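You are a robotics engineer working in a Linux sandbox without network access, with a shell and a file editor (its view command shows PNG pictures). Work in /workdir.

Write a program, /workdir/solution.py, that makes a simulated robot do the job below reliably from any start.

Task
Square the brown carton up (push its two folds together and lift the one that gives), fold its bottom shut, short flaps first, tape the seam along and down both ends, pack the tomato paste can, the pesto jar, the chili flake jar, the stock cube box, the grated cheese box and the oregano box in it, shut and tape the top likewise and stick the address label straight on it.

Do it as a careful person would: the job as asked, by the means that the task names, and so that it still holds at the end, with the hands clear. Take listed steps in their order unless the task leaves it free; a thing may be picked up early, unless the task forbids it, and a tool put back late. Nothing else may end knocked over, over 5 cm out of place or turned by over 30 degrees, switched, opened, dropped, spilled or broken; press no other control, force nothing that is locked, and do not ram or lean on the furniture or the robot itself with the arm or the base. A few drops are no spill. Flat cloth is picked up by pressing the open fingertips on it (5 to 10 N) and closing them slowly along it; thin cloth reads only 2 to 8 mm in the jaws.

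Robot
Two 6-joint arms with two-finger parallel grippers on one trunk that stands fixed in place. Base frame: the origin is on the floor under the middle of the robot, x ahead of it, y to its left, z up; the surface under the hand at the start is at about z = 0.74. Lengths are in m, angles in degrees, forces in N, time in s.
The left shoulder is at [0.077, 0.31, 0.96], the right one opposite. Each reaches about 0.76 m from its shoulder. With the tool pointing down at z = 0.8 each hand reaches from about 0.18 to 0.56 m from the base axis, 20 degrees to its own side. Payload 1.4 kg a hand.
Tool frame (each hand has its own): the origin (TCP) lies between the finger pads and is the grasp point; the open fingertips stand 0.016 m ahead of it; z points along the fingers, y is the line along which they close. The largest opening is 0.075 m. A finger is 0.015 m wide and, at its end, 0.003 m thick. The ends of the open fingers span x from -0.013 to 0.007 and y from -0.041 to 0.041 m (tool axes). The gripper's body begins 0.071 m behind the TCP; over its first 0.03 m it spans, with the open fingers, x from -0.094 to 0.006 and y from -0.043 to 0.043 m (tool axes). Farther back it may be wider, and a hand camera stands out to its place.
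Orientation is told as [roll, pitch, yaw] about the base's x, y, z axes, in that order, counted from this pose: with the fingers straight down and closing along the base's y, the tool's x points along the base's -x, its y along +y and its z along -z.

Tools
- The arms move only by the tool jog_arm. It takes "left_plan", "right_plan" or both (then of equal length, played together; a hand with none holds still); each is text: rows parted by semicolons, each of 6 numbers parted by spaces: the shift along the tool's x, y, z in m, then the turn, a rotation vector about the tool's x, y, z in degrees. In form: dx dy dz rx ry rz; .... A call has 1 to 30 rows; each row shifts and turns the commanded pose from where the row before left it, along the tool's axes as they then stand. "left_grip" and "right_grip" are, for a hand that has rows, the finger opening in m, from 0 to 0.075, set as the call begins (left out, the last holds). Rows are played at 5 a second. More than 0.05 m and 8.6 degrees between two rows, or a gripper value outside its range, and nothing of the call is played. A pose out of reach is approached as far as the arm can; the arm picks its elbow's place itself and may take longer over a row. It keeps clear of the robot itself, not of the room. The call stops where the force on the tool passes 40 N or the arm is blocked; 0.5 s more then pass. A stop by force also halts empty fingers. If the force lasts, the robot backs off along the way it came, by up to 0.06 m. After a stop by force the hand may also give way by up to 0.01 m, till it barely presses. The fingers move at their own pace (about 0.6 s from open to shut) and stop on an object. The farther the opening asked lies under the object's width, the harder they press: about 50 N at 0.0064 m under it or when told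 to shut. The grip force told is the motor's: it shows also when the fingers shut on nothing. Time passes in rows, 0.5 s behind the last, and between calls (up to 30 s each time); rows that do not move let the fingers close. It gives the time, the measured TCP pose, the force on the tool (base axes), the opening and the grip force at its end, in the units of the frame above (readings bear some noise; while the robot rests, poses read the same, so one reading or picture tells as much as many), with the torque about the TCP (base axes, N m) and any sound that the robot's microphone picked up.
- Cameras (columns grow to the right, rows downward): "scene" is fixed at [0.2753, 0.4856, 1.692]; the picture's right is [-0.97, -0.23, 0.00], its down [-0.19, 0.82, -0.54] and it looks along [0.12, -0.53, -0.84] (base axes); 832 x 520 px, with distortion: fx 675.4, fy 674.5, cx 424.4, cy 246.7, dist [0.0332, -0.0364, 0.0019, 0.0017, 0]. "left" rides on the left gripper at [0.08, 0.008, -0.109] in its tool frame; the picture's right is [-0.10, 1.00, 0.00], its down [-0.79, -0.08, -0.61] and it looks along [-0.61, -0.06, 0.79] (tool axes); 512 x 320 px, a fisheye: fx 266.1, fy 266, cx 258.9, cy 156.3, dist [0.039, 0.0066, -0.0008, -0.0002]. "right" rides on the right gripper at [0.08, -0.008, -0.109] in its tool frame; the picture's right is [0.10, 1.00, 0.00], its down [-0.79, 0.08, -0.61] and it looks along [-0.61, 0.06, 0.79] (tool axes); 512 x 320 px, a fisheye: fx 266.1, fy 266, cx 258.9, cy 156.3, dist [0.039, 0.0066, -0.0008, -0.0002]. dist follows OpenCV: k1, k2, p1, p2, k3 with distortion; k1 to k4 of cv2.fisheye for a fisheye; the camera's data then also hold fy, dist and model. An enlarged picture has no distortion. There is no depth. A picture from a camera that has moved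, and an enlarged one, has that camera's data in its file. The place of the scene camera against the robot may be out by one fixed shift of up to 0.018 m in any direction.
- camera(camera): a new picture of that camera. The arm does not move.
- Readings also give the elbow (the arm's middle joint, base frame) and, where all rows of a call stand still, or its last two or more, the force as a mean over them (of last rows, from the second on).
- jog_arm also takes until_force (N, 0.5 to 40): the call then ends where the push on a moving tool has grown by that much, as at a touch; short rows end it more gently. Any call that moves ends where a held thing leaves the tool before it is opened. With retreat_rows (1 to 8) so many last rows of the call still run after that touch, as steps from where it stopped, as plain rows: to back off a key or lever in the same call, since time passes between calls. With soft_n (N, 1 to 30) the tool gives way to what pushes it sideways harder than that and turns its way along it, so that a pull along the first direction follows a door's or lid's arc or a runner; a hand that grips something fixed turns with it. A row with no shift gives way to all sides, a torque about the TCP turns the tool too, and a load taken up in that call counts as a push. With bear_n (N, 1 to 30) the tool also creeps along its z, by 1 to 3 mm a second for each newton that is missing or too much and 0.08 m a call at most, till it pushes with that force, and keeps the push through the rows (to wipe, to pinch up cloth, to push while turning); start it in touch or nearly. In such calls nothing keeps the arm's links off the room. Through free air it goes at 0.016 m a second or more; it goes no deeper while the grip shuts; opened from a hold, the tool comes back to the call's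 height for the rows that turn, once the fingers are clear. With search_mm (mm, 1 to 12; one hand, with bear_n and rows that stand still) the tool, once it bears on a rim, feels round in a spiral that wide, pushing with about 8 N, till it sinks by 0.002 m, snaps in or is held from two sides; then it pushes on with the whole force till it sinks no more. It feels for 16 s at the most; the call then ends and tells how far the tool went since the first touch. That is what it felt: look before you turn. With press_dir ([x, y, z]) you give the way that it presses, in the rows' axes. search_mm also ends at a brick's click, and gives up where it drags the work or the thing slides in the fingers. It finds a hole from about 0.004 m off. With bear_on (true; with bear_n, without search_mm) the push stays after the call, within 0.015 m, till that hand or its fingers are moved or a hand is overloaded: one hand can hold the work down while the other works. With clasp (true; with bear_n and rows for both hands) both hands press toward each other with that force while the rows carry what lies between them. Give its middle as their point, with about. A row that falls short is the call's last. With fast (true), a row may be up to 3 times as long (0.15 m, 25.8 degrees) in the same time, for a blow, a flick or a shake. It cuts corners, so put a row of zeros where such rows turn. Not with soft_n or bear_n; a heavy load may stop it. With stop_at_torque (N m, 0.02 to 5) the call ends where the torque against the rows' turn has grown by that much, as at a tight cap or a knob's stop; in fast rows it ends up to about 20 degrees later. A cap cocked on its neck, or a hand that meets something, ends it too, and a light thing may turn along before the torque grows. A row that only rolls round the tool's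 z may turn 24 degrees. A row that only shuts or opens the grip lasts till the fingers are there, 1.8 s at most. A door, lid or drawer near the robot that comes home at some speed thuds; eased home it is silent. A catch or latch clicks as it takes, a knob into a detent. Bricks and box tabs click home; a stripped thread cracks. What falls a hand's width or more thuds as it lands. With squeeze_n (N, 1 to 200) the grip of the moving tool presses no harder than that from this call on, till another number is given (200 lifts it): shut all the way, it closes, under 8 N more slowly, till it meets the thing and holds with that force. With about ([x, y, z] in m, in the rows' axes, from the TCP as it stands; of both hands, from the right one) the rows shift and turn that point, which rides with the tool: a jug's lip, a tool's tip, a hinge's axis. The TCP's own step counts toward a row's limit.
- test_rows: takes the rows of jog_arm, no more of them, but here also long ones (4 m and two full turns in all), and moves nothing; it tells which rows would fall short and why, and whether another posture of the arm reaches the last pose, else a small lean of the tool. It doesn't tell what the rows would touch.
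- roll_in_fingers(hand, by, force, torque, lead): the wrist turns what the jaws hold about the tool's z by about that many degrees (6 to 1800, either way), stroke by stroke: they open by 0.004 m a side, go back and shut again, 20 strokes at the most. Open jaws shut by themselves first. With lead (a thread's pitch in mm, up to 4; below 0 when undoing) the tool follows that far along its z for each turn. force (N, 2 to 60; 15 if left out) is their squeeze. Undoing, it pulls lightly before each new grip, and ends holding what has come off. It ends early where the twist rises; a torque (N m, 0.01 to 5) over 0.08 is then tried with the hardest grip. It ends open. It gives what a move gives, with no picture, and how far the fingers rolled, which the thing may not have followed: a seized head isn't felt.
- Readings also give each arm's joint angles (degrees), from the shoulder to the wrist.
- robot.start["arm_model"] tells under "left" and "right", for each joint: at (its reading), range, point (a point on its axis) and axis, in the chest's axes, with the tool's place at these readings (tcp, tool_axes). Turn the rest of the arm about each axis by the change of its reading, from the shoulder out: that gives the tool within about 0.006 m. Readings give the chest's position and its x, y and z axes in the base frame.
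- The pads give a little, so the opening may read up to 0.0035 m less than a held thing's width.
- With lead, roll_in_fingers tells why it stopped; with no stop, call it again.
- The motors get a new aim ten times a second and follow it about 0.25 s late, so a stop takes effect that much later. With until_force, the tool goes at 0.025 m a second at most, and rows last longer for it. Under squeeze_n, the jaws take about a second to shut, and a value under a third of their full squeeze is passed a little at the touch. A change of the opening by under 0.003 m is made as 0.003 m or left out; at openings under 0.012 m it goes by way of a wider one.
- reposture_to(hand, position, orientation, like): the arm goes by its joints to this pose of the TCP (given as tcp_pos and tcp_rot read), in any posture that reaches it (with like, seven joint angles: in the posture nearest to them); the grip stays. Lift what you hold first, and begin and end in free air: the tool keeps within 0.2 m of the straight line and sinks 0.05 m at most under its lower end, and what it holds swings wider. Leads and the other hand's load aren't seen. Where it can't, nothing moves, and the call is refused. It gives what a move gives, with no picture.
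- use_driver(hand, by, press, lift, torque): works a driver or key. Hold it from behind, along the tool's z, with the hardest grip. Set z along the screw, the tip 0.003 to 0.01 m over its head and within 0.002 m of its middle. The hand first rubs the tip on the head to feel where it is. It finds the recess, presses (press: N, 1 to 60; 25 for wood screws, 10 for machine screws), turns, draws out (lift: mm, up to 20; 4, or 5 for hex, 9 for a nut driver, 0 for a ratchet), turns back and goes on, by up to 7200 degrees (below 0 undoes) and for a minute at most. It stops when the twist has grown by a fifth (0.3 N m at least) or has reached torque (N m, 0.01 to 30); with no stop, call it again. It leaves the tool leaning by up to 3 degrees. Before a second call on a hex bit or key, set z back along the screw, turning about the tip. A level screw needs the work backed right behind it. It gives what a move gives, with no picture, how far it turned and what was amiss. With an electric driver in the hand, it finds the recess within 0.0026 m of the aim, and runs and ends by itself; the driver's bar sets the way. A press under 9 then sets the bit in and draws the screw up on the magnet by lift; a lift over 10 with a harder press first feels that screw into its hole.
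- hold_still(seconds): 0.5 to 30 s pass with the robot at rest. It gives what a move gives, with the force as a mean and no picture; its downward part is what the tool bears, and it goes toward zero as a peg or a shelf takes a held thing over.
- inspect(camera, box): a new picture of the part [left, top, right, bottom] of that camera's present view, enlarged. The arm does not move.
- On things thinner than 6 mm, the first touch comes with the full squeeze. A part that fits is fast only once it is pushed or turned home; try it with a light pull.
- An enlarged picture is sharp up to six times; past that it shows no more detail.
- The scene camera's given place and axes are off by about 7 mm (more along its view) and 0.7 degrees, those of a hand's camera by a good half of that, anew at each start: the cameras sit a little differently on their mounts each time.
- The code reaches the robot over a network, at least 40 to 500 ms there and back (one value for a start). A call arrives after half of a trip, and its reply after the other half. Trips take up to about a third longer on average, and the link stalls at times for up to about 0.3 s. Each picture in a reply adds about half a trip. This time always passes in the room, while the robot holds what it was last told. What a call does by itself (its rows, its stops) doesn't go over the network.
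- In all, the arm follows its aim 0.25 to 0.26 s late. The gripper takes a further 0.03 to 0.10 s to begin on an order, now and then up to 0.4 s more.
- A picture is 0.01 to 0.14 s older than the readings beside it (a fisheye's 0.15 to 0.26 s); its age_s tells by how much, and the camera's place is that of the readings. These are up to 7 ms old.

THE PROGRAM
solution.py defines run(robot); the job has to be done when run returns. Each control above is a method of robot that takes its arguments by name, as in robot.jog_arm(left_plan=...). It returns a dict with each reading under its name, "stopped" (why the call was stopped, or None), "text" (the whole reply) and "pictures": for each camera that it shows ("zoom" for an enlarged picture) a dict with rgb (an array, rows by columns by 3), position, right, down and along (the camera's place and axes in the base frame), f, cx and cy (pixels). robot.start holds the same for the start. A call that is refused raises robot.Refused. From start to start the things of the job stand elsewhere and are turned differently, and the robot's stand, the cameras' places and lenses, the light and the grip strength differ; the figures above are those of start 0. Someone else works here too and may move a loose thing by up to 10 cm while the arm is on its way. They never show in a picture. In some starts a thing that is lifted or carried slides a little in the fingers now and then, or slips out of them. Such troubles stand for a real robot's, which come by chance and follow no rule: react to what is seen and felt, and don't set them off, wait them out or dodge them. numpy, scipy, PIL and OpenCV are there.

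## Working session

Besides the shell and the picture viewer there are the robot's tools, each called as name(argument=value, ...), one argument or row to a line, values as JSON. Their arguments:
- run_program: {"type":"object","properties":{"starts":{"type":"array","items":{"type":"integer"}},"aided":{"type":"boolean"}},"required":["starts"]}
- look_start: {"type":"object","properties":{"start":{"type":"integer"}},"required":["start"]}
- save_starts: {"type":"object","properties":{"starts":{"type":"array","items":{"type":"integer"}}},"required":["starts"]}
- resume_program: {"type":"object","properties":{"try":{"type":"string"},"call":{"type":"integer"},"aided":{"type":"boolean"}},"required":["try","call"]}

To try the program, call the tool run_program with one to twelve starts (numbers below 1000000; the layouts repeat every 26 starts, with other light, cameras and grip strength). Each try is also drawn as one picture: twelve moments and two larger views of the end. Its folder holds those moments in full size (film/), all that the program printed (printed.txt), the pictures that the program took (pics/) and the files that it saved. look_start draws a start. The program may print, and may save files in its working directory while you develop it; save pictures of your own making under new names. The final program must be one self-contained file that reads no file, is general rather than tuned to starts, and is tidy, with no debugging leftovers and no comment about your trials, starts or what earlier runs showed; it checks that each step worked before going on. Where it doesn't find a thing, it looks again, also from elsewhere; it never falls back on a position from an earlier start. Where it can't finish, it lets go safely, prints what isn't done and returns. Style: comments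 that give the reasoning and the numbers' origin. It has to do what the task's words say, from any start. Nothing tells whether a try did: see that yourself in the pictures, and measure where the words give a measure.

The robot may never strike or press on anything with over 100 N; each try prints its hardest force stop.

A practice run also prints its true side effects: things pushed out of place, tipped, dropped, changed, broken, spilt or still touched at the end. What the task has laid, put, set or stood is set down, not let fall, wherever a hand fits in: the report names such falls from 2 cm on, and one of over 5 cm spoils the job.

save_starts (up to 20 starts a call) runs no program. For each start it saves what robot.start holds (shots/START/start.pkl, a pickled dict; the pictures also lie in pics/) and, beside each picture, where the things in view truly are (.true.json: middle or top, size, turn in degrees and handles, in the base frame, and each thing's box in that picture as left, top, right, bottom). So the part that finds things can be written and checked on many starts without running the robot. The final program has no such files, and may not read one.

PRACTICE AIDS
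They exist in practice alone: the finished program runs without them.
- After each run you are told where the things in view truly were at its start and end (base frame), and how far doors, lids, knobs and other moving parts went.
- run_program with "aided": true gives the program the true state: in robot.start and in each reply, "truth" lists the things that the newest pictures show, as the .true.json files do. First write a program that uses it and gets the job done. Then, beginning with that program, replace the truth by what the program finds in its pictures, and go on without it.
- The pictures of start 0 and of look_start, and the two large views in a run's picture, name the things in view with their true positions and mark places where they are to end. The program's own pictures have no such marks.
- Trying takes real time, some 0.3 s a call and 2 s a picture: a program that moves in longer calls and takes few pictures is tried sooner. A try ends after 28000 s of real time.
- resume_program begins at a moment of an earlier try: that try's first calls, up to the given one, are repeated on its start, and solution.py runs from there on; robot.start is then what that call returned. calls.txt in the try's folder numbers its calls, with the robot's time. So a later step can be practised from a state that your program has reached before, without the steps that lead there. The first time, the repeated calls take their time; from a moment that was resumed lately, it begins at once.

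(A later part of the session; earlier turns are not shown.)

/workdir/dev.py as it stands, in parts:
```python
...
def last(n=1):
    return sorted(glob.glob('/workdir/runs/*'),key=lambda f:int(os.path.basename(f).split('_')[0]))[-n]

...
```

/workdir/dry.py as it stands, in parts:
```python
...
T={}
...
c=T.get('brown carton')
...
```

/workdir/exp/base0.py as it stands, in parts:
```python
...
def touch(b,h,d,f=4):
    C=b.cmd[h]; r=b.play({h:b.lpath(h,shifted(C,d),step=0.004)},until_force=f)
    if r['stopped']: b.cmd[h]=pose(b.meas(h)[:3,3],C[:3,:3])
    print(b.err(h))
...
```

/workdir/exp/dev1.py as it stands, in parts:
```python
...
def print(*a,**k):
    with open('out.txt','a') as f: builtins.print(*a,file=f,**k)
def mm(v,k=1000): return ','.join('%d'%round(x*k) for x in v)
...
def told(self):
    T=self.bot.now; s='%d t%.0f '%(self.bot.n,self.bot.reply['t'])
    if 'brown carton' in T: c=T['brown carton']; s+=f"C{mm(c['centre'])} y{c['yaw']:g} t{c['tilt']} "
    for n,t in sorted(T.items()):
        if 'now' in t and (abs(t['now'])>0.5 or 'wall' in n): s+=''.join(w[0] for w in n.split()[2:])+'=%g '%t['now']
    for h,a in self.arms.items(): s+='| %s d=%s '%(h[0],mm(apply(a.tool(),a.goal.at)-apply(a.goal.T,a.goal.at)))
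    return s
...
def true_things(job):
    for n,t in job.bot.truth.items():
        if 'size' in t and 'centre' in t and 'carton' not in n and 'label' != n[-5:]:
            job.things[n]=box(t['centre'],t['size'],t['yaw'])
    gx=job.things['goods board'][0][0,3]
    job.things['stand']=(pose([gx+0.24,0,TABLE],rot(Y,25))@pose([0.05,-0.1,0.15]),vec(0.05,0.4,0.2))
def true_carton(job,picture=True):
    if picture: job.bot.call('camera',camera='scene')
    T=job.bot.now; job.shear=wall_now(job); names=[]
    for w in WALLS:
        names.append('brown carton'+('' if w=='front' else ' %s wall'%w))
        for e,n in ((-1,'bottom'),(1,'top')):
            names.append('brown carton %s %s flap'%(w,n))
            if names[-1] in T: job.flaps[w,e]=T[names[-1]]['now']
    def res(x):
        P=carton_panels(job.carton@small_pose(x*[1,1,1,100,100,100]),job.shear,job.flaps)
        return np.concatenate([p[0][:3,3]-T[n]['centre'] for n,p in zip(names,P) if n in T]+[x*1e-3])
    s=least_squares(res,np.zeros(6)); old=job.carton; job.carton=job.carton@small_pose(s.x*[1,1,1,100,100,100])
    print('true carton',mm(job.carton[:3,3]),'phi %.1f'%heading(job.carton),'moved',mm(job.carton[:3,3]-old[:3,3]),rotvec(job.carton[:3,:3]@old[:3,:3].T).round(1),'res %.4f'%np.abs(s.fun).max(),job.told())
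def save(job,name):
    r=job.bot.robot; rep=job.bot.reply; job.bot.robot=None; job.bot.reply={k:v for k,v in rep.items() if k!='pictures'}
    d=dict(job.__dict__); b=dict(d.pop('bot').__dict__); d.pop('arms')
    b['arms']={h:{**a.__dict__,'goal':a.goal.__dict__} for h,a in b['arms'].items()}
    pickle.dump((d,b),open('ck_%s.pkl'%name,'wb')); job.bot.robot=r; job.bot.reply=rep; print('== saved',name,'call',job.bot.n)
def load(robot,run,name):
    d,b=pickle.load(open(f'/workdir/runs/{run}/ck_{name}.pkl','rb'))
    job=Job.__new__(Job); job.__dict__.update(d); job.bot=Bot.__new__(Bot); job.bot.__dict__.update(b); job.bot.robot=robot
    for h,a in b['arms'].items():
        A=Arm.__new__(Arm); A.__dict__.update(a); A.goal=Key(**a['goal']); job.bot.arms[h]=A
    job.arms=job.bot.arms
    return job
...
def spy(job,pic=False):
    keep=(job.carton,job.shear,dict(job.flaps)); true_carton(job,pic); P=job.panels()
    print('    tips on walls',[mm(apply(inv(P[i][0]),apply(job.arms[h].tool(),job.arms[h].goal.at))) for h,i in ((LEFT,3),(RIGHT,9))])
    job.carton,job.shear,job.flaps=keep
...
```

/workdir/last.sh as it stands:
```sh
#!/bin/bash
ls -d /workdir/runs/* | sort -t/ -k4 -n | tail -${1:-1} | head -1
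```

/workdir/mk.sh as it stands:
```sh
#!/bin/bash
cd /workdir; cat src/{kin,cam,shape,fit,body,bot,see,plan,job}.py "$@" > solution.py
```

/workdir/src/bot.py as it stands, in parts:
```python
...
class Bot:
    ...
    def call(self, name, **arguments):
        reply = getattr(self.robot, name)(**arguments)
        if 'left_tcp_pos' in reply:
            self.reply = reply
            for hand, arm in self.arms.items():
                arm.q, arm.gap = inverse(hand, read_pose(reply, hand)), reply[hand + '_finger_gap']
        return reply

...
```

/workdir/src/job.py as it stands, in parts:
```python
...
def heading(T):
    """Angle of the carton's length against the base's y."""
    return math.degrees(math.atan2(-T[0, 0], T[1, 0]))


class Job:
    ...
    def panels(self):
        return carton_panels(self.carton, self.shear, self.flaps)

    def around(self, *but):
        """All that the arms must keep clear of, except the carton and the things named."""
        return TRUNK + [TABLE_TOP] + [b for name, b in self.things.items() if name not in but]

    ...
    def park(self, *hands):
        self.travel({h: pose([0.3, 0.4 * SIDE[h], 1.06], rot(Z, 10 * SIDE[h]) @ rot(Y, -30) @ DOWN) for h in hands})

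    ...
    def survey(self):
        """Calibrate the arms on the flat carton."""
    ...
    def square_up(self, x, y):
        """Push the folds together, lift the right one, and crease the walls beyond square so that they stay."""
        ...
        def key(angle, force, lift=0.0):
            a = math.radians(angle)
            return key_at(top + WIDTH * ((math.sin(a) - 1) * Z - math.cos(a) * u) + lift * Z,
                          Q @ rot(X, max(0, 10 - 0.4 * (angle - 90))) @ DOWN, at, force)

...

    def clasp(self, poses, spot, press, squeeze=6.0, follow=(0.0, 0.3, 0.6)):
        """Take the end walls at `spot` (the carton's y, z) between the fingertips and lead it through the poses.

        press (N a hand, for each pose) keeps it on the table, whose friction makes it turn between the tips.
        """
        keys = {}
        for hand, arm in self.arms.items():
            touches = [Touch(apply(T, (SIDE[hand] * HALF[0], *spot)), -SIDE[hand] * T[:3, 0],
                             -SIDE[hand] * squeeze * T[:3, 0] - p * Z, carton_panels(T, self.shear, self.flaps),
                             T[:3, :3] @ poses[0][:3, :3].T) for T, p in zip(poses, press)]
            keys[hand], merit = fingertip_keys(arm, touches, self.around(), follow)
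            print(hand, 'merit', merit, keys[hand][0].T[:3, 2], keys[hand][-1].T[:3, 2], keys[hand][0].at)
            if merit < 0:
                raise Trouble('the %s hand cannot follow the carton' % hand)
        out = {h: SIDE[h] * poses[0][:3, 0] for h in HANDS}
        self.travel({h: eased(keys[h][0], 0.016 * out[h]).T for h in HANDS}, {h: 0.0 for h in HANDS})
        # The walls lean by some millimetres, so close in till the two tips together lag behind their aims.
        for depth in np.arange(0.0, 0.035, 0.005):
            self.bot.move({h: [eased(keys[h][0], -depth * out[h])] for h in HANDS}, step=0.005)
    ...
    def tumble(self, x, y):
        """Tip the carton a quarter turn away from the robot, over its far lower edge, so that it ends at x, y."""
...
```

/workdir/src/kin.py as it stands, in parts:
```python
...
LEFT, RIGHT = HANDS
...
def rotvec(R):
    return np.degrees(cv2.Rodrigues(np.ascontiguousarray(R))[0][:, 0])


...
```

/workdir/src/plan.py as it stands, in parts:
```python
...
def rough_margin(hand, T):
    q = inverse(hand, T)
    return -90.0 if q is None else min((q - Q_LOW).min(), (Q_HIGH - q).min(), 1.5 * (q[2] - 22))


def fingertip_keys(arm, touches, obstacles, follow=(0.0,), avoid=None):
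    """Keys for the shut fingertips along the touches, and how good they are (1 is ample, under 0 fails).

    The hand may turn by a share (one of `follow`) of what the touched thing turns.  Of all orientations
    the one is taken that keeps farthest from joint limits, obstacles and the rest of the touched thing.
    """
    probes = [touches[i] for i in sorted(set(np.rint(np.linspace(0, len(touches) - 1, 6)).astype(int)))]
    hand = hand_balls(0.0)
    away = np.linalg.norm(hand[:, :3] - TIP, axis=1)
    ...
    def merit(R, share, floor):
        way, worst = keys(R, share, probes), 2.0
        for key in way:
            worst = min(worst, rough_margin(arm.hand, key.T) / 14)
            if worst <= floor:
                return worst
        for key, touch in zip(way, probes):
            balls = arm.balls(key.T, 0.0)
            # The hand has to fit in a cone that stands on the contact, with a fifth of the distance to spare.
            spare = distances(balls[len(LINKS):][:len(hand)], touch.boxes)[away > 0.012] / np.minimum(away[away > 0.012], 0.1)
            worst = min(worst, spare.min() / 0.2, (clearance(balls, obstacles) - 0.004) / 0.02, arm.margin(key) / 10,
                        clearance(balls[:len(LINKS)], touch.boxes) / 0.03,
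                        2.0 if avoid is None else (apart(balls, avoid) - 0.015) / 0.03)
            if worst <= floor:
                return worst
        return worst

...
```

```bash
cd /workdir; python3 - <<'E'
s=open('src/plan.py').read()
s=s.replace("def fingertip_keys(arm, touches, obstacles, follow=(0.0,), avoid=None):","def fingertip_keys(arm, touches, obstacles, follow=(0.0,), avoid=None, slant=0.0):")
s=s.replace("""        for key in way:
            worst = min(worst, rough_margin(arm.hand, key.T) / 14)
""","""        for key, touch in zip(way, probes):
            angle = math.degrees(math.acos(min(1.0, key.T[:3, 2] @ touch.push)))
            worst = min(worst, rough_margin(arm.hand, key.T) / 14, 1 + (angle - slant) / 10)
""")
open('src/plan.py','w').write(s)
s=open('src/job.py').read()
s=s.replace("fingertip_keys(arm, touches, self.around(), follow)","fingertip_keys(arm, touches, self.around(), follow, slant=40)").replace("squeeze=6.0","squeeze=5.5")
open('src/job.py','w').write(s)
E
cat > exp/f1.py <<'E'
def run(robot):
    job=load(robot,'037_start7','square'); c=job.carton[:3,3]; job.chunk=3
    mv=job.bot.move
    def move(*a,**k):
        mv(*a,**k); spy(job)
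    job.bot.move=move
    job.tumble(c[0]+0.02,job.carton[1,3]); job.bot.move=mv; del job.bot.move;  job.park(LEFT,RIGHT); true_carton(job); save(job,'up')
E
cat > show.sh <<'E'
#!/bin/bash
R=$(/workdir/last.sh ${1:-1}); echo $R; cut -c1-${2:-220} $R/out.txt; tail -4 $R/printed.txt
E
chmod +x show.sh; python3 - <<'E'
s=open('/workdir/exp/dev1.py').read()
s=s.replace("def true_carton(job,picture=True):","def true_carton(job,picture=True,quiet=False):").replace("    print('true carton',","    if not quiet: print('true carton',")
s=s.replace("true_carton(job,pic); P=job.panels()","true_carton(job,pic,True); P=job.panels()").replace("print('    tips on walls',","print(job.told(),'rot',mm(rotvec(job.carton[:3,:3]@keep[0][:3,:3].T),1),'on walls',")
open('/workdir/exp/dev1.py','w').write(s)
E
./mk.sh exp/dev1.py exp/f1.py; python3 dry.py 7; cat tmp/dry/out.txt
```

```text
dry ok, robot time 25, cpu 2
left merit 1.944059280538923 [ 0.028 -0.648 -0.761] [ 0.028 -0.648 -0.761] [ 0.007 -0.003  0.016]
right merit 0.4618463386996761 [ 0.284  0.82  -0.497] [ 0.034  0.812 -0.583] [ 0.007 -0.003  0.016]
felt {'left': np.float64(0.0), 'right': np.float64(0.0)}
t10
t12
t14
t16
t17
t19
t20
== saved up call 62
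```

resume_program(
  try="runs/037_start7",
  call=49,
  aided=true,
)

```text
start 7: the program ran to its end; ended at 135 s after 15 calls; force stops 0; side effects: none; picture: runs/042_start7/film.png
truly, at the start (base frame, m): brown carton middle [0.451, -0.115, 0.742], turned -85.0 degrees; tomato paste can middle [0.545, 0.136, 0.78], turned 83.0 degrees; brown carton inside top [0.407, -0.119, 0.828], turned -85.0 degrees; pesto jar middle [0.447, 0.14, 0.782], turned 88.0 degrees; chili flake jar middle [0.349, 0.143, 0.784], turned 93.0 degrees; stock cube box middle [0.548, 0.236, 0.764], turned 87.0 degrees; grated cheese box middle [0.45, 0.24, 0.778], turned 92.0 degrees; oregano box middle [0.352, 0.243, 0.774], turned 86.0 degrees; address label middle [0.608, -0.493, 0.815], turned -89.0 degrees; brown carton front bottom flap middle [0.357, -0.123, 0.742], turned to 0.0 degrees (shut 90.0, open 0.0); brown carton left bottom flap middle [0.358, -0.088, 0.749], turned to 0.0 degrees (shut 90.0, open 0.0); brown carton back bottom flap middle [0.373, -0.293, 0.752], turned to 0.0 degrees (shut 90.0, open 0.0); brown carton left wall middle [0.448, -0.08, 0.749], turned to 2.0 degrees (shut 90.0, open 0.0); brown carton back wall middle [0.467, -0.284, 0.752], turned to 178.0 degrees (shut 90.0, open 0.0); brown carton left top flap middle [0.537, -0.072, 0.749], turned to 0.0 degrees (shut 90.0, open 0.0); brown carton front top flap middle [0.544, -0.106, 0.742], turned to 0.0 degrees (shut 90.0, open 0.0)
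truly, at the end (base frame, m): brown carton middle [0.444, -0.127, 0.742], turned -87.0 degrees; tomato paste can middle [0.545, 0.137, 0.78], turned 83.0 degrees; pesto jar middle [0.446, 0.142, 0.782], turned 88.0 degrees; chili flake jar middle [0.349, 0.143, 0.784], turned 93.0 degrees; stock cube box middle [0.548, 0.236, 0.764], turned 87.0 degrees; grated cheese box middle [0.45, 0.24, 0.778], turned 92.0 degrees; oregano box middle [0.352, 0.243, 0.774], turned 86.0 degrees; address label middle [0.608, -0.493, 0.815], turned -89.0 degrees; brown carton right bottom flap middle [0.361, -0.256, 0.828], turned to -0.0 degrees (shut 90.0, open 0.0); brown carton back bottom flap middle [0.351, -0.138, 0.915], turned to 0.0 degrees (shut 90.0, open 0.0); brown carton right wall middle [0.451, -0.252, 0.829], turned to 88.0 degrees (shut 90.0, open 0.0); brown carton back wall middle [0.445, -0.133, 0.915], turned to 92.0 degrees (shut 90.0, open 0.0); red tape gun middle [0.402, -0.629, 0.778], turned 90.0 degrees; brown carton right top flap middle [0.54, -0.248, 0.828], turned to -0.0 degrees (shut 90.0, open 0.0); brown carton back top flap middle [0.538, -0.128, 0.914], turned to 1.5 degrees (shut 90.0, open 0.0); packing board middle [0.403, -0.628, 0.744], turned -90.0 degrees
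truly, parts that move: brown carton front bottom flap turns from 90 (shut) to 0 (open) degrees: 0 at the start, 0 to 0.6 on the way, 0.6 at the end; brown carton left bottom flap turns from 90 (shut) to 0 (open) degrees: 0 at the start, 0 to 0 on the way, 0 at the end; brown carton back bottom flap turns from 90 (shut) to 0 (open) degrees: 0 at the start, 0 to 0 on the way, 0 at the end; brown carton left wall turns from 90 (shut) to 0 (open) degrees: 2 at the start, 2 to 102.3 on the way, 88.2 at the end; brown carton back wall turns from 90 (shut) to 0 (open) degrees: 178 at the start, 77.7 to 178 on the way, 92 at the end; brown carton left top flap turns from 90 (shut) to 0 (open) degrees: 0 at the start, 0 to 0 on the way, 0 at the end; brown carton front top flap turns from 90 (shut) to 0 (open) degrees: 0 at the start, 0 to 0 on the way, 0 at the end; brown carton right wall turns from 90 (shut) to 0 (open) degrees: 86.1 at the start, 86.1 to 102.3 on the way, 88 at the end
```

```bash
cd /workdir; ./show.sh | grep -v "^[0-9]* t.*d=[-0-9,]* $"
```

```text
/workdir/runs/042_start7
left merit 1.944059280538923 [ 0.028 -0.648 -0.761] [ 0.028 -0.648 -0.761] [ 0.007 -0.003  0.016]
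right merit 0.4618463386996761 [ 0.284  0.82  -0.497] [ 0.034  0.812 -0.583] [ 0.007 -0.003  0.016]
51 t113 C454,-111,742 y-87 t0 bw=91.4 lw=88.6 rw=88.6 | l d=0,1,1 | r d=0,-1,-2  rot 0,0,0 on walls ['51,-6,-30', '-48,1,-30']
52 t114 C454,-111,742 y-87 t0 bw=90 lw=90 rw=90 | l d=0,2,0 | r d=1,-2,-2  rot 0,0,0 on walls ['50,1,-29', '-48,1,-29']
53 t115 C454,-111,742 y-87 t0 bw=89.7 lw=90.3 rw=90.3 | l d=0,7,-4 | r d=4,-6,-5  rot 0,0,0 on walls ['46,2,-29', '-45,2,-27']
felt {'left': np.float64(-0.0026186432822016066), 'right': np.float64(-0.004243074920763085)}
54 t116 C454,-109,743 y-87 t1 bw=89.6 lw=90.4 rw=90.4 | l d=0,1,-1 | r d=-1,0,-2  rot 1,0,0 on walls ['46,1,-29', '-49,1,-30']
55 t118 C462,-128,755 y-88 t6 bw=77.7 lw=102.3 rw=102.3 | l d=2,-2,3 | r d=-1,3,2  rot 6,0,-1 on walls ['65,1,-24', '-90,4,-26']
56 t120 C445,-127,742 y-87 t0 bw=87 lw=93 rw=93 | l d=2,-7,9 | r d=-2,4,4  rot 0,0,0 on walls ['112,-2,-66', '-107,17,-76']
57 t122 C445,-127,742 y-87 t0 bw=87.3 fbf=0.6 lw=92.7 rw=92.7 | l d=1,-7,11 | r d=0,4,5  rot 0,0,0 on walls ['126,-4,-124', '-121,20,-137']
58 t124 C445,-127,742 y-87 t0 bw=87.3 lw=92.7 rw=92.7 | l d=2,-4,4 | r d=-3,2,-1  rot 0,0,0 on walls ['131,-4,-58', '-127,15,-74']
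59 t126 C445,-127,742 y-87 t0 bw=87.3 lw=92.7 rw=92.7 | l d=1,-5,3 | r d=-2,2,0  rot 0,0,0 on walls ['122,-1,8', '-119,12,-6']
60 t128 C445,-127,742 y-87 t0 bw=86.7 lw=93.3 rw=93.3 | l d=0,-7,6 | r d=-2,4,3  rot 0,0,0 on walls ['97,5,68', '-94,9,54']
61 t129 C445,-127,745 y-87 t3 btf=0.8 bw=86.7 lw=93.3 rw=93.3 | l d=0,-9,12 | r d=0,6,16  rot 0,3,0 on walls ['91,8,76', '-95,10,65']
62 t130 C445,-127,744 y-87 t2 btf=1.5 bw=91.8 lw=88.2 rw=88.2 | l d=-1,-2,1 | r d=3,5,16  rot 2,-88,2 on walls ['79,-31,80', '-94,9,70']
true carton 444,-127,828 phi 2.9 moved -30,-16,-47 [  2.2 -90.    2.2] res 0.0009 64 t134 C444,-127,742 y-87 t0 btf=1.5 bw=92 rw=88 | l d=1,1,1 | r d=0,1,-2 
== saved up call 64
```

```bash
cd /workdir; sed -i 's/carton_panels(T, self.shear, self.flaps),$/carton_panels(T, 90.0, self.flaps),/; s/follow, slant=40)/follow, slant=42)/' src/job.py; sed -i 's/^            print(self.told())\n        self.carton = poses/XX/' src/job.py; ./mk.sh exp/dev1.py exp/f1.py; python3 dry.py 7; head -3 tmp/dry/out.txt
```

```text
dry ok, robot time 21, cpu 2
left merit 1.7751948427512103 [-0.008 -0.644 -0.765] [-0.008 -0.644 -0.765] [ 0.007 -0.003  0.016]
right merit 1.6613683262689074 [ 0.634  0.657 -0.408] [ 0.634  0.657 -0.408] [0.007 0.003 0.016]
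felt {'left': np.float64(0.0), 'right': np.float64(0.0)}
```

resume_program(
  try="runs/037_start7",
  call=49,
  aided=true,
)

```text
start 7: the program ran to its end; ended at 131 s after 15 calls; force stops 0; side effects: none; picture: runs/043_start7/film.png
truly, at the start (base frame, m): brown carton middle [0.451, -0.115, 0.742], turned -85.0 degrees; tomato paste can middle [0.545, 0.136, 0.78], turned 83.0 degrees; brown carton inside top [0.407, -0.119, 0.828], turned -85.0 degrees; pesto jar middle [0.447, 0.14, 0.782], turned 88.0 degrees; chili flake jar middle [0.349, 0.143, 0.784], turned 93.0 degrees; stock cube box middle [0.548, 0.236, 0.764], turned 87.0 degrees; grated cheese box middle [0.45, 0.24, 0.778], turned 92.0 degrees; oregano box middle [0.352, 0.243, 0.774], turned 86.0 degrees; address label middle [0.608, -0.493, 0.815], turned -89.0 degrees; brown carton front bottom flap middle [0.357, -0.123, 0.742], turned to 0.0 degrees (shut 90.0, open 0.0); brown carton left bottom flap middle [0.358, -0.088, 0.749], turned to 0.0 degrees (shut 90.0, open 0.0); brown carton back bottom flap middle [0.373, -0.293, 0.752], turned to 0.0 degrees (shut 90.0, open 0.0); brown carton left wall middle [0.448, -0.08, 0.749], turned to 2.0 degrees (shut 90.0, open 0.0); brown carton back wall middle [0.467, -0.284, 0.752], turned to 178.0 degrees (shut 90.0, open 0.0); brown carton left top flap middle [0.537, -0.072, 0.749], turned to 0.0 degrees (shut 90.0, open 0.0); brown carton front top flap middle [0.544, -0.106, 0.742], turned to 0.0 degrees (shut 90.0, open 0.0)
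truly, at the end (base frame, m): brown carton middle [0.337, -0.091, 0.742], turned -77.0 degrees; tomato paste can middle [0.545, 0.137, 0.78], turned 83.0 degrees; pesto jar middle [0.446, 0.142, 0.782], turned 88.0 degrees; chili flake jar middle [0.349, 0.143, 0.784], turned 93.0 degrees; stock cube box middle [0.548, 0.236, 0.764], turned 87.0 degrees; grated cheese box middle [0.45, 0.24, 0.778], turned 92.0 degrees; oregano box middle [0.352, 0.243, 0.774], turned 86.0 degrees; address label middle [0.608, -0.493, 0.815], turned -89.0 degrees; brown carton right bottom flap middle [0.277, -0.239, 0.828], turned to -0.0 degrees (shut 90.0, open 0.0); brown carton right wall middle [0.365, -0.219, 0.828], turned to 83.5 degrees (shut 90.0, open 0.0); brown carton back bottom flap middle [0.249, -0.13, 0.914], turned to 0.1 degrees (shut 90.0, open 0.0); brown carton back wall middle [0.341, -0.11, 0.914], turned to 96.5 degrees (shut 90.0, open 0.0); brown carton right top flap middle [0.453, -0.2, 0.828], turned to -0.0 degrees (shut 90.0, open 0.0); red tape gun middle [0.402, -0.629, 0.778], turned 90.0 degrees; brown carton back top flap middle [0.432, -0.089, 0.914], turned to 0.1 degrees (shut 90.0, open 0.0); packing board middle [0.403, -0.628, 0.744], turned -90.0 degrees
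truly, parts that move: brown carton front bottom flap turns from 90 (shut) to 0 (open) degrees: 0 at the start, 0 to 0.3 on the way, 0.3 at the end; brown carton left bottom flap turns from 90 (shut) to 0 (open) degrees: 0 at the start, 0 to 0 on the way, 0 at the end; brown carton back bottom flap turns from 90 (shut) to 0 (open) degrees: 0 at the start, 0 to 0.1 on the way, 0.1 at the end; brown carton left wall turns from 90 (shut) to 0 (open) degrees: 2 at the start, 2 to 89.4 on the way, 83.5 at the end; brown carton back wall turns from 90 (shut) to 0 (open) degrees: 178 at the start, 90.6 to 178 on the way, 96.5 at the end; brown carton left top flap turns from 90 (shut) to 0 (open) degrees: 0 at the start, 0 to 0 on the way, 0 at the end; brown carton front top flap turns from 90 (shut) to 0 (open) degrees: 0 at the start, 0 to 0 on the way, 0 at the end; brown carton right wall turns from 90 (shut) to 0 (open) degrees: 86.1 at the start, 81.7 to 89.4 on the way, 83.5 at the end
```

```bash
cd /workdir; ./show.sh | grep -v "^[0-9]* t.*d=[-0-9,]* $"
```

```text
/workdir/runs/043_start7
left merit 1.7751948427512103 [-0.008 -0.644 -0.765] [-0.008 -0.644 -0.765] [ 0.007 -0.003  0.016]
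right merit 1.6613683262689074 [ 0.634  0.657 -0.408] [ 0.634  0.657 -0.408] [0.007 0.003 0.016]
51 t110 C455,-111,742 y-88 t0 bw=92.2 lw=87.8 rw=87.8 | l d=-1,1,2 | r d=0,-2,-2  rot 0,0,0 on walls ['52,-8,-33', '-48,1,-30']
52 t111 C455,-111,742 y-88 t0 bw=90.6 lw=89.4 rw=89.4 | l d=-1,2,1 | r d=1,-2,-2  rot 0,0,0 on walls ['52,1,-32', '-48,1,-29']
53 t112 C456,-111,742 y-87 t0 bw=90.8 lw=89.2 rw=89.2 | l d=-1,5,-2 | r d=5,-8,-4  rot 0,0,0 on walls ['48,1,-32', '-46,2,-27']
felt {'left': np.float64(-0.004515420126966801), 'right': np.float64(-0.0020411355921648847)}
54 t113 C451,-108,744 y-89 t1 bw=92.5 lw=87.6 rw=87.5 | l d=1,0,1 | r d=-2,0,-2  rot 0,1,-2 on walls ['48,1,-32', '-45,2,-27']
55 t115 C430,-106,777 y-89 t15 bw=93 lw=87 rw=87 | l d=1,1,0 | r d=-1,1,-2  rot -1,15,-2 on walls ['50,1,-32', '-46,2,-27']
56 t117 C349,-106,794 y-90 t22 bw=93.1 lw=86.9 rw=86.9 | l d=0,0,1 | r d=0,0,-4  rot -1,22,-2 on walls ['50,1,-33', '-46,2,-27']
57 t119 C327,-91,748 y-78 t6 bw=95.6 lw=84.4 rw=84.4 | l d=2,-4,6 | r d=-6,7,2  rot 0,-6,9 on walls ['116,9,25', '-111,10,-29']
58 t121 C337,-91,742 y-77 t0 bw=96.5 lw=83.5 rw=83.5 | l d=3,-5,4 | r d=-10,9,0  rot 0,0,10 on walls ['134,15,63', '-127,9,2']
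59 t123 C337,-91,742 y-77 t0 bw=96.5 lw=83.5 rw=83.5 | l d=1,-5,3 | r d=-9,8,-2  rot 0,0,10 on walls ['127,30,127', '-119,-7,68']
60 t125 C337,-91,742 y-77 t0 bw=96.5 lw=83.5 rw=83.5 | l d=0,-6,6 | r d=-10,9,2  rot 0,0,10 on walls ['103,47,186', '-96,-22,127']
61 t126 C337,-91,742 y-77 t0 bw=96.5 lw=83.5 rw=83.5 | l d=1,-8,7 | r d=-10,9,1  rot 0,0,10 on walls ['91,54,204', '-83,-28,145']
62 t127 C337,-91,742 y-77 t0 bw=96.5 lw=83.5 rw=83.5 | l d=1,0,-1 | r d=1,-1,-1  rot 10,-90,10 on walls ['81,32,209', '-83,-56,149']
true carton 337,-91,828 phi 12.5 moved -138,20,-47 [  9.7 -89.7   9.8] res 0.0009 64 t131 C337,-91,742 y-77 t0 bw=96.5 rw=83.5 | l d=1,0,1 | r d=2,0,-1 
== saved up call 64
```

```bash
cd /workdir; cat > exp/f1.py <<'E'
def run(robot):
    job=Job(robot); job.survey(); print('carton',job.carton[:3,3],heading(job.carton),job.bot.truth.get('brown carton'))
    true_things(job); job.bot.call('camera',camera='scene'); save(job,'survey')
    c=job.carton[:3,3]; gy=job.things['goods board'][0][1,3]
    job.square_up(c[0],gy-0.1-0.12-0.075); true_carton(job); save(job,'square'); job.chunk=3
    mv=job.bot.move
    def move(*a,**k):
        mv(*a,**k); spy(job)
    job.bot.move=move
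    job.tumble(c[0]+0.02,job.carton[1,3]); del job.bot.move;  job.park(LEFT,RIGHT); true_carton(job); save(job,'up')
E
./mk.sh exp/dev1.py exp/f1.py; python3 dry.py 0; python3 dry.py 1
```

```text
dry ok, robot time 107, cpu 3Traceback (most recent call last):
  File "/workdir/dry.py", line 43, in <module>
    t=time.time(); G['run'](robot); builtins.print('dry ok, robot time %.0f, cpu %.0f'%(robot.t,time.time()-t))
                   ~~~~~~~~^^^^^^^
  File "/workdir/solution.py", line 1246, in run
    job.square_up(c[0],gy-0.1-0.12-0.075); true_carton(job); save(job,'square'); job.chunk=3
    ~~~~~~~~~~~~~^^^^^^^^^^^^^^^^^^^^^^^^
  File "/workdir/solution.py", line 1086, in square_up
    self.crease(9)
    ~~~~~~~~~~~^^^
  File "/workdir/solution.py", line 1108, in crease
    bot.move({RIGHT: [key(a, (3 * u - 8 * Z) * max(0, (130 - a) / 40) - 4 * Z * min(1, (a - 90) / 40))
    ~~~~~~~~^^^^^^^^^^^^^^^^^^^^^^^^^^^^^^^^^^^^^^^^^^^^^^^^^^^^^^^^^^^^^^^^^^^^^^^^^^^^^^^^^^^^^^^^^^
                      for a in range(95, 141, 5)]})
                      ^^^^^^^^^^^^^^^^^^^^^^^^^^^^^
  File "/workdir/solution.py", line 652, in move
    raise Trouble('the %s hand cannot reach %s' % (h, np.round(key.T[:3, 3], 2)))
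Trouble: the right hand cannot reach [ 0.46 -0.09  0.92]
```

```bash
cd /workdir; for s in 2 3 8 11; do python3 dry.py $s 2>&1 | tail -1; echo; done
```

```text
Trouble: no free way for the left hand to [ 0.51 -0.    0.8 ]

Trouble: the right hand cannot reach [ 0.5  -0.08  0.9 ]

Trouble: no free way for the left hand to [0.51 0.03 0.8 ]

Trouble: the right hand cannot reach [ 0.46 -0.06  0.9 ]
```

run_program(
  starts=[0],
  aided=true,
)

```text
start 0: the program crashed; ended at 120 s after 58 calls; force stops 0; side effects: none; picture: runs/044_start0/film.png
truly, at the start (base frame, m): brown carton middle [0.395, -0.124, 0.742], turned -94.0 degrees; tomato paste can middle [0.365, 0.223, 0.78], turned -102.0 degrees; brown carton inside top [0.35, -0.121, 0.828], turned -94.0 degrees; pesto jar middle [0.462, 0.211, 0.782], turned -97.0 degrees; chili flake jar middle [0.56, 0.2, 0.784], turned -92.0 degrees; stock cube box middle [0.353, 0.123, 0.764], turned -98.0 degrees; grated cheese box middle [0.451, 0.112, 0.778], turned -93.0 degrees; oregano box middle [0.548, 0.1, 0.774], turned -99.0 degrees; address label middle [0.52, -0.493, 0.815], turned -86.0 degrees; brown carton left bottom flap middle [0.307, -0.083, 0.749], turned to 0.0 degrees (shut 90.0, open 0.0); brown carton front bottom flap middle [0.301, -0.118, 0.742], turned to 0.0 degrees (shut 90.0, open 0.0); brown carton left wall middle [0.397, -0.089, 0.749], turned to 2.0 degrees (shut 90.0, open 0.0); brown carton back bottom flap middle [0.291, -0.288, 0.752], turned to 0.0 degrees (shut 90.0, open 0.0); brown carton back wall middle [0.385, -0.293, 0.752], turned to 178.0 degrees (shut 90.0, open 0.0); brown carton left top flap middle [0.487, -0.094, 0.749], turned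 to 0.0 degrees (shut 90.0, open 0.0); brown carton front top flap middle [0.489, -0.129, 0.742], turned to 0.0 degrees (shut 90.0, open 0.0)
truly, at the end (base frame, m): tomato paste can middle [0.365, 0.223, 0.78], turned -102.0 degrees; brown carton inside top [0.344, -0.14, 0.828], turned -92.0 degrees; pesto jar middle [0.462, 0.211, 0.782], turned -97.0 degrees; chili flake jar middle [0.56, 0.2, 0.784], turned -92.0 degrees; stock cube box middle [0.353, 0.123, 0.764], turned -98.0 degrees; grated cheese box middle [0.451, 0.112, 0.778], turned -93.0 degrees; oregano box middle [0.548, 0.1, 0.774], turned -99.0 degrees; address label middle [0.52, -0.493, 0.815], turned -86.0 degrees; brown carton back wall middle [0.382, -0.311, 0.752], turned to 178.0 degrees (shut 90.0, open 0.0); brown carton left wall middle [0.39, -0.106, 0.749], turned to 2.0 degrees (shut 90.0, open 0.0); brown carton back bottom flap middle [0.288, -0.308, 0.752], turned to 0.0 degrees (shut 90.0, open 0.0); brown carton left bottom flap middle [0.3, -0.103, 0.749], turned to 0.0 degrees (shut 90.0, open 0.0); brown carton front bottom flap middle [0.295, -0.138, 0.742], turned to 0.1 degrees (shut 90.0, open 0.0); brown carton left top flap middle [0.48, -0.11, 0.749], turned to 0.0 degrees (shut 90.0, open 0.0); brown carton back top flap middle [0.476, -0.315, 0.751], turned to 0.3 degrees (shut 90.0, open 0.0); brown carton front top flap middle [0.482, -0.145, 0.742], turned to 0.0 degrees (shut 90.0, open 0.0)
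truly, parts that move: brown carton left bottom flap turns from 90 (shut) to 0 (open) degrees: 0 at the start, 0 to 0 on the way, 0 at the end; brown carton front bottom flap turns from 90 (shut) to 0 (open) degrees: 0 at the start, 0 to 0.1 on the way, 0.1 at the end; brown carton left wall turns from 90 (shut) to 0 (open) degrees: 2 at the start, 2 to 2 on the way, 2 at the end; brown carton back bottom flap turns from 90 (shut) to 0 (open) degrees: 0 at the start, 0 to 0 on the way, 0 at the end; brown carton back wall turns from 90 (shut) to 0 (open) degrees: 178 at the start, 178 to 178 on the way, 178 at the end; brown carton left top flap turns from 90 (shut) to 0 (open) degrees: 0 at the start, 0 to 0 on the way, 0 at the end; brown carton front top flap turns from 90 (shut) to 0 (open) degrees: 0 at the start, 0 to 0 on the way, 0 at the end; brown carton back top flap turns from 90 (shut) to 0 (open) degrees: 0 at the start, 0 to 0.3 on the way, 0.3 at the end
Traceback (most recent call last):
  File "solution.py", line 1251, in run
    job.tumble(c[0]+0.02,job.carton[1,3]); del job.bot.move;  job.park(LEFT,RIGHT); true_carton(job); save(job,'up')
    ~~~~~~~~~~^^^^^^^^^^^^^^^^^^^^^^^^^^^
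  File "solution.py", line 1167, in tumble
    self.clasp(poses, spot, press)
    ~~~~~~~~~~^^^^^^^^^^^^^^^^^^^^
  File "solution.py", line 1141, in clasp
    raise Trouble('the fingertips met no carton')
<run_path>.Trouble: the fingertips met no carton
```

```bash
cd /workdir; ./show.sh | grep -v "^[0-9]* t.*d=[-0-9,]* $"
```

```text
/workdir/runs/044_start0
carton [ 0.395 -0.121  0.828] -2.767939207270738 {'name': 'brown carton', 'centre': [0.395, -0.124, 0.742], 'size': [0.24, 0.101, 0.004], 'yaw': -94.0, 'tilt': 0, 'foot_top_z': [0.74, 0.743]}
== saved survey call 28
floor {'left': np.float64(0.739807292168933), 'right': np.float64(0.7504635013506723)}
{'left': np.float64(-0.00751800790974401), 'right': np.float64(0.008872527214876247)} 0.353322727077594 33 t69 C392,-139,742 y-93 t0 bw=178 lw=2 | l d=-2,-10,4 | r d=-5,30,2 
-2.184187993375941e-05 34 t70 C392,-139,742 y-93 t0 bw=178 lw=2 | l d=-2,-10,3 | r d=-6,30,-2 
0.029018425032855732 35 t71 C389,-141,744 y-93 t1 bw=178 lw=2 | l d=-8,-12,6 | r d=-9,57,4 
0.029484334083543617 36 t72 C389,-141,744 y-92 t1 bw=178 lw=2 | l d=-8,-12,6 | r d=-10,58,4 
0.02064031886227552 37 t74 C388,-141,744 y-92 t1 bw=178 lw=2 | l d=-8,-12,6 | r d=-7,47,2 
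0.013805611459590528 38 t75 C389,-141,744 y-93 t1 bw=178 lw=2 | l d=-7,-12,6 | r d=-5,38,1 
0.00969451767281937 39 t77 C391,-140,744 y-93 t1 bw=178 lw=2 | l d=-4,-11,5 | r d=-5,31,-2 
0.007802784951267794 40 t78 C391,-140,743 y-93 t0 bw=178 lw=2 | l d=-4,-11,4 | r d=-2,26,-1 
true carton 389,-142,829 phi -2.2 moved -6,-9,0 [-0.   0.1 -2.2] res 0.0012 49 t106 C389,-142,742 y-92 t0 bw=178 lw=2 | l d=1,0,-2 | r d=0,0,1 
== saved square call 49
left merit 1.7867120256278028 [ 0.019 -0.642 -0.766] [ 0.019 -0.642 -0.766] [ 0.007 -0.003  0.016]
right merit 1.660317189155299 [ 0.512  0.642 -0.571] [ 0.193  0.651 -0.734] [ 0.007 -0.003  0.016]
51 t113 C389,-142,742 y-92 t0 bw=178 lw=2 | l d=-1,1,2 | r d=0,1,1  rot 0,0,0 on walls ['-85,-135,-31', '77,137,-30']
52 t114 C389,-142,742 y-92 t0 bw=178 lw=2 | l d=-1,0,1 | r d=0,0,0  rot 0,0,0 on walls ['-79,-134,-31', '82,136,-30']
53 t115 C389,-142,742 y-92 t0 bw=178 lw=2 | l d=0,0,1 | r d=0,0,0  rot 0,0,0 on walls ['-74,-134,-30', '87,137,-30']
54 t116 C389,-142,742 y-92 t0 bw=178 lw=2 | l d=1,0,1 | r d=0,0,0  rot 0,0,0 on walls ['-69,-134,-29', '91,137,-30']
55 t117 C389,-142,742 y-92 t0 bw=178 lw=2 | l d=1,1,1 | r d=-1,0,1  rot 0,0,0 on walls ['-65,-134,-29', '97,138,-30']
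56 t118 C389,-142,742 y-92 t0 bw=178 lw=2 | l d=1,0,0 | r d=-1,0,0  rot 0,0,0 on walls ['-59,-133,-29', '102,138,-31']
57 t119 C389,-142,742 y-92 t0 bw=178 lw=2 | l d=1,0,0 | r d=-1,0,0  rot 0,0,0 on walls ['-54,-132,-29', '107,138,-31']
58 t120 C389,-142,742 y-92 t0 bw=178 lw=2 | l d=0,1,0 | r d=-1,0,1  rot 0,0,0 on walls ['-50,-132,-30', '112,138,-31']
    ~~~~~~~~~~^^^^^^^^^^^^^^^^^^^^
  File "solution.py", line 1141, in clasp
    raise Trouble('the fingertips met no carton')
<run_path>.Trouble: the fingertips met no carton
```

```bash
cd /workdir
cat > exp/f1.py <<'E'
def run(robot):
    job=load(robot,'043_start7','up'); job.chunk=3
    mv=job.bot.move
    def move(*a,**k):
        mv(*a,**k); spy(job)
    for i in range(3):
        job.bot.move=move
        job.tumble(0.47,-0.11); del job.bot.move;  job.park(LEFT,RIGHT); true_carton(job)
        if job.carton[2,2]<-0.9: break
    save(job,'up')
E
./mk.sh exp/dev1.py exp/f1.py; python3 dry.py 7
```

```text
dry ok, robot time 20, cpu 2
```

resume_program(
  try="runs/043_start7",
  call=64,
  aided=true,
)

```text
start 7: the program ran to its end; ended at 212 s after 45 calls; force stops 0; side effects: none; picture: runs/045_start7/film.png
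truly, at the start (base frame, m): brown carton middle [0.451, -0.115, 0.742], turned -85.0 degrees; tomato paste can middle [0.545, 0.136, 0.78], turned 83.0 degrees; brown carton inside top [0.407, -0.119, 0.828], turned -85.0 degrees; pesto jar middle [0.447, 0.14, 0.782], turned 88.0 degrees; chili flake jar middle [0.349, 0.143, 0.784], turned 93.0 degrees; stock cube box middle [0.548, 0.236, 0.764], turned 87.0 degrees; grated cheese box middle [0.45, 0.24, 0.778], turned 92.0 degrees; oregano box middle [0.352, 0.243, 0.774], turned 86.0 degrees; address label middle [0.608, -0.493, 0.815], turned -89.0 degrees; brown carton front bottom flap middle [0.357, -0.123, 0.742], turned to 0.0 degrees (shut 90.0, open 0.0); brown carton left bottom flap middle [0.358, -0.088, 0.749], turned to 0.0 degrees (shut 90.0, open 0.0); brown carton back bottom flap middle [0.373, -0.293, 0.752], turned to 0.0 degrees (shut 90.0, open 0.0); brown carton left wall middle [0.448, -0.08, 0.749], turned to 2.0 degrees (shut 90.0, open 0.0); brown carton back wall middle [0.467, -0.284, 0.752], turned to 178.0 degrees (shut 90.0, open 0.0); brown carton left top flap middle [0.537, -0.072, 0.749], turned to 0.0 degrees (shut 90.0, open 0.0); brown carton front top flap middle [0.544, -0.106, 0.742], turned to 0.0 degrees (shut 90.0, open 0.0)
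truly, at the end (base frame, m): brown carton middle [0.383, -0.103, 0.742], turned -77.0 degrees; tomato paste can middle [0.545, 0.137, 0.78], turned 83.0 degrees; pesto jar middle [0.446, 0.142, 0.782], turned 88.0 degrees; chili flake jar middle [0.349, 0.143, 0.784], turned 93.0 degrees; stock cube box middle [0.548, 0.236, 0.764], turned 87.0 degrees; grated cheese box middle [0.45, 0.24, 0.778], turned 92.0 degrees; oregano box middle [0.352, 0.243, 0.774], turned 86.0 degrees; address label middle [0.608, -0.493, 0.815], turned -89.0 degrees; brown carton right bottom flap middle [0.322, -0.239, 0.828], turned to -0.0 degrees (shut 90.0, open 0.0); brown carton right wall middle [0.41, -0.218, 0.829], turned to 92.4 degrees (shut 90.0, open 0.0); brown carton back bottom flap middle [0.29, -0.118, 0.915], turned to 0.5 degrees (shut 90.0, open 0.0); brown carton back wall middle [0.381, -0.096, 0.915], turned to 87.6 degrees (shut 90.0, open 0.0); red tape gun middle [0.402, -0.629, 0.778], turned 90.0 degrees; brown carton right top flap middle [0.498, -0.198, 0.828], turned to -0.0 degrees (shut 90.0, open 0.0); brown carton back top flap middle [0.473, -0.075, 0.915], turned to 0.2 degrees (shut 90.0, open 0.0); packing board middle [0.403, -0.628, 0.744], turned -90.0 degrees
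truly, parts that move: brown carton front bottom flap turns from 90 (shut) to 0 (open) degrees: 0 at the start, 0 to 0.3 on the way, 0.3 at the end; brown carton left bottom flap turns from 90 (shut) to 0 (open) degrees: 0 at the start, 0 to 0 on the way, -0 at the end; brown carton back bottom flap turns from 90 (shut) to 0 (open) degrees: 0 at the start, 0 to 0.5 on the way, 0.5 at the end; brown carton left wall turns from 90 (shut) to 0 (open) degrees: 2 at the start, 2 to 103.7 on the way, 92.4 at the end; brown carton back wall turns from 90 (shut) to 0 (open) degrees: 178 at the start, 76.3 to 178 on the way, 87.6 at the end; brown carton left top flap turns from 90 (shut) to 0 (open) degrees: 0 at the start, 0 to 0 on the way, 0 at the end; brown carton front top flap turns from 90 (shut) to 0 (open) degrees: 0 at the start, 0 to 1 on the way, 0.8 at the end; brown carton right wall turns from 90 (shut) to 0 (open) degrees: 86.1 at the start, 78.8 to 103.7 on the way, 92.4 at the end
```

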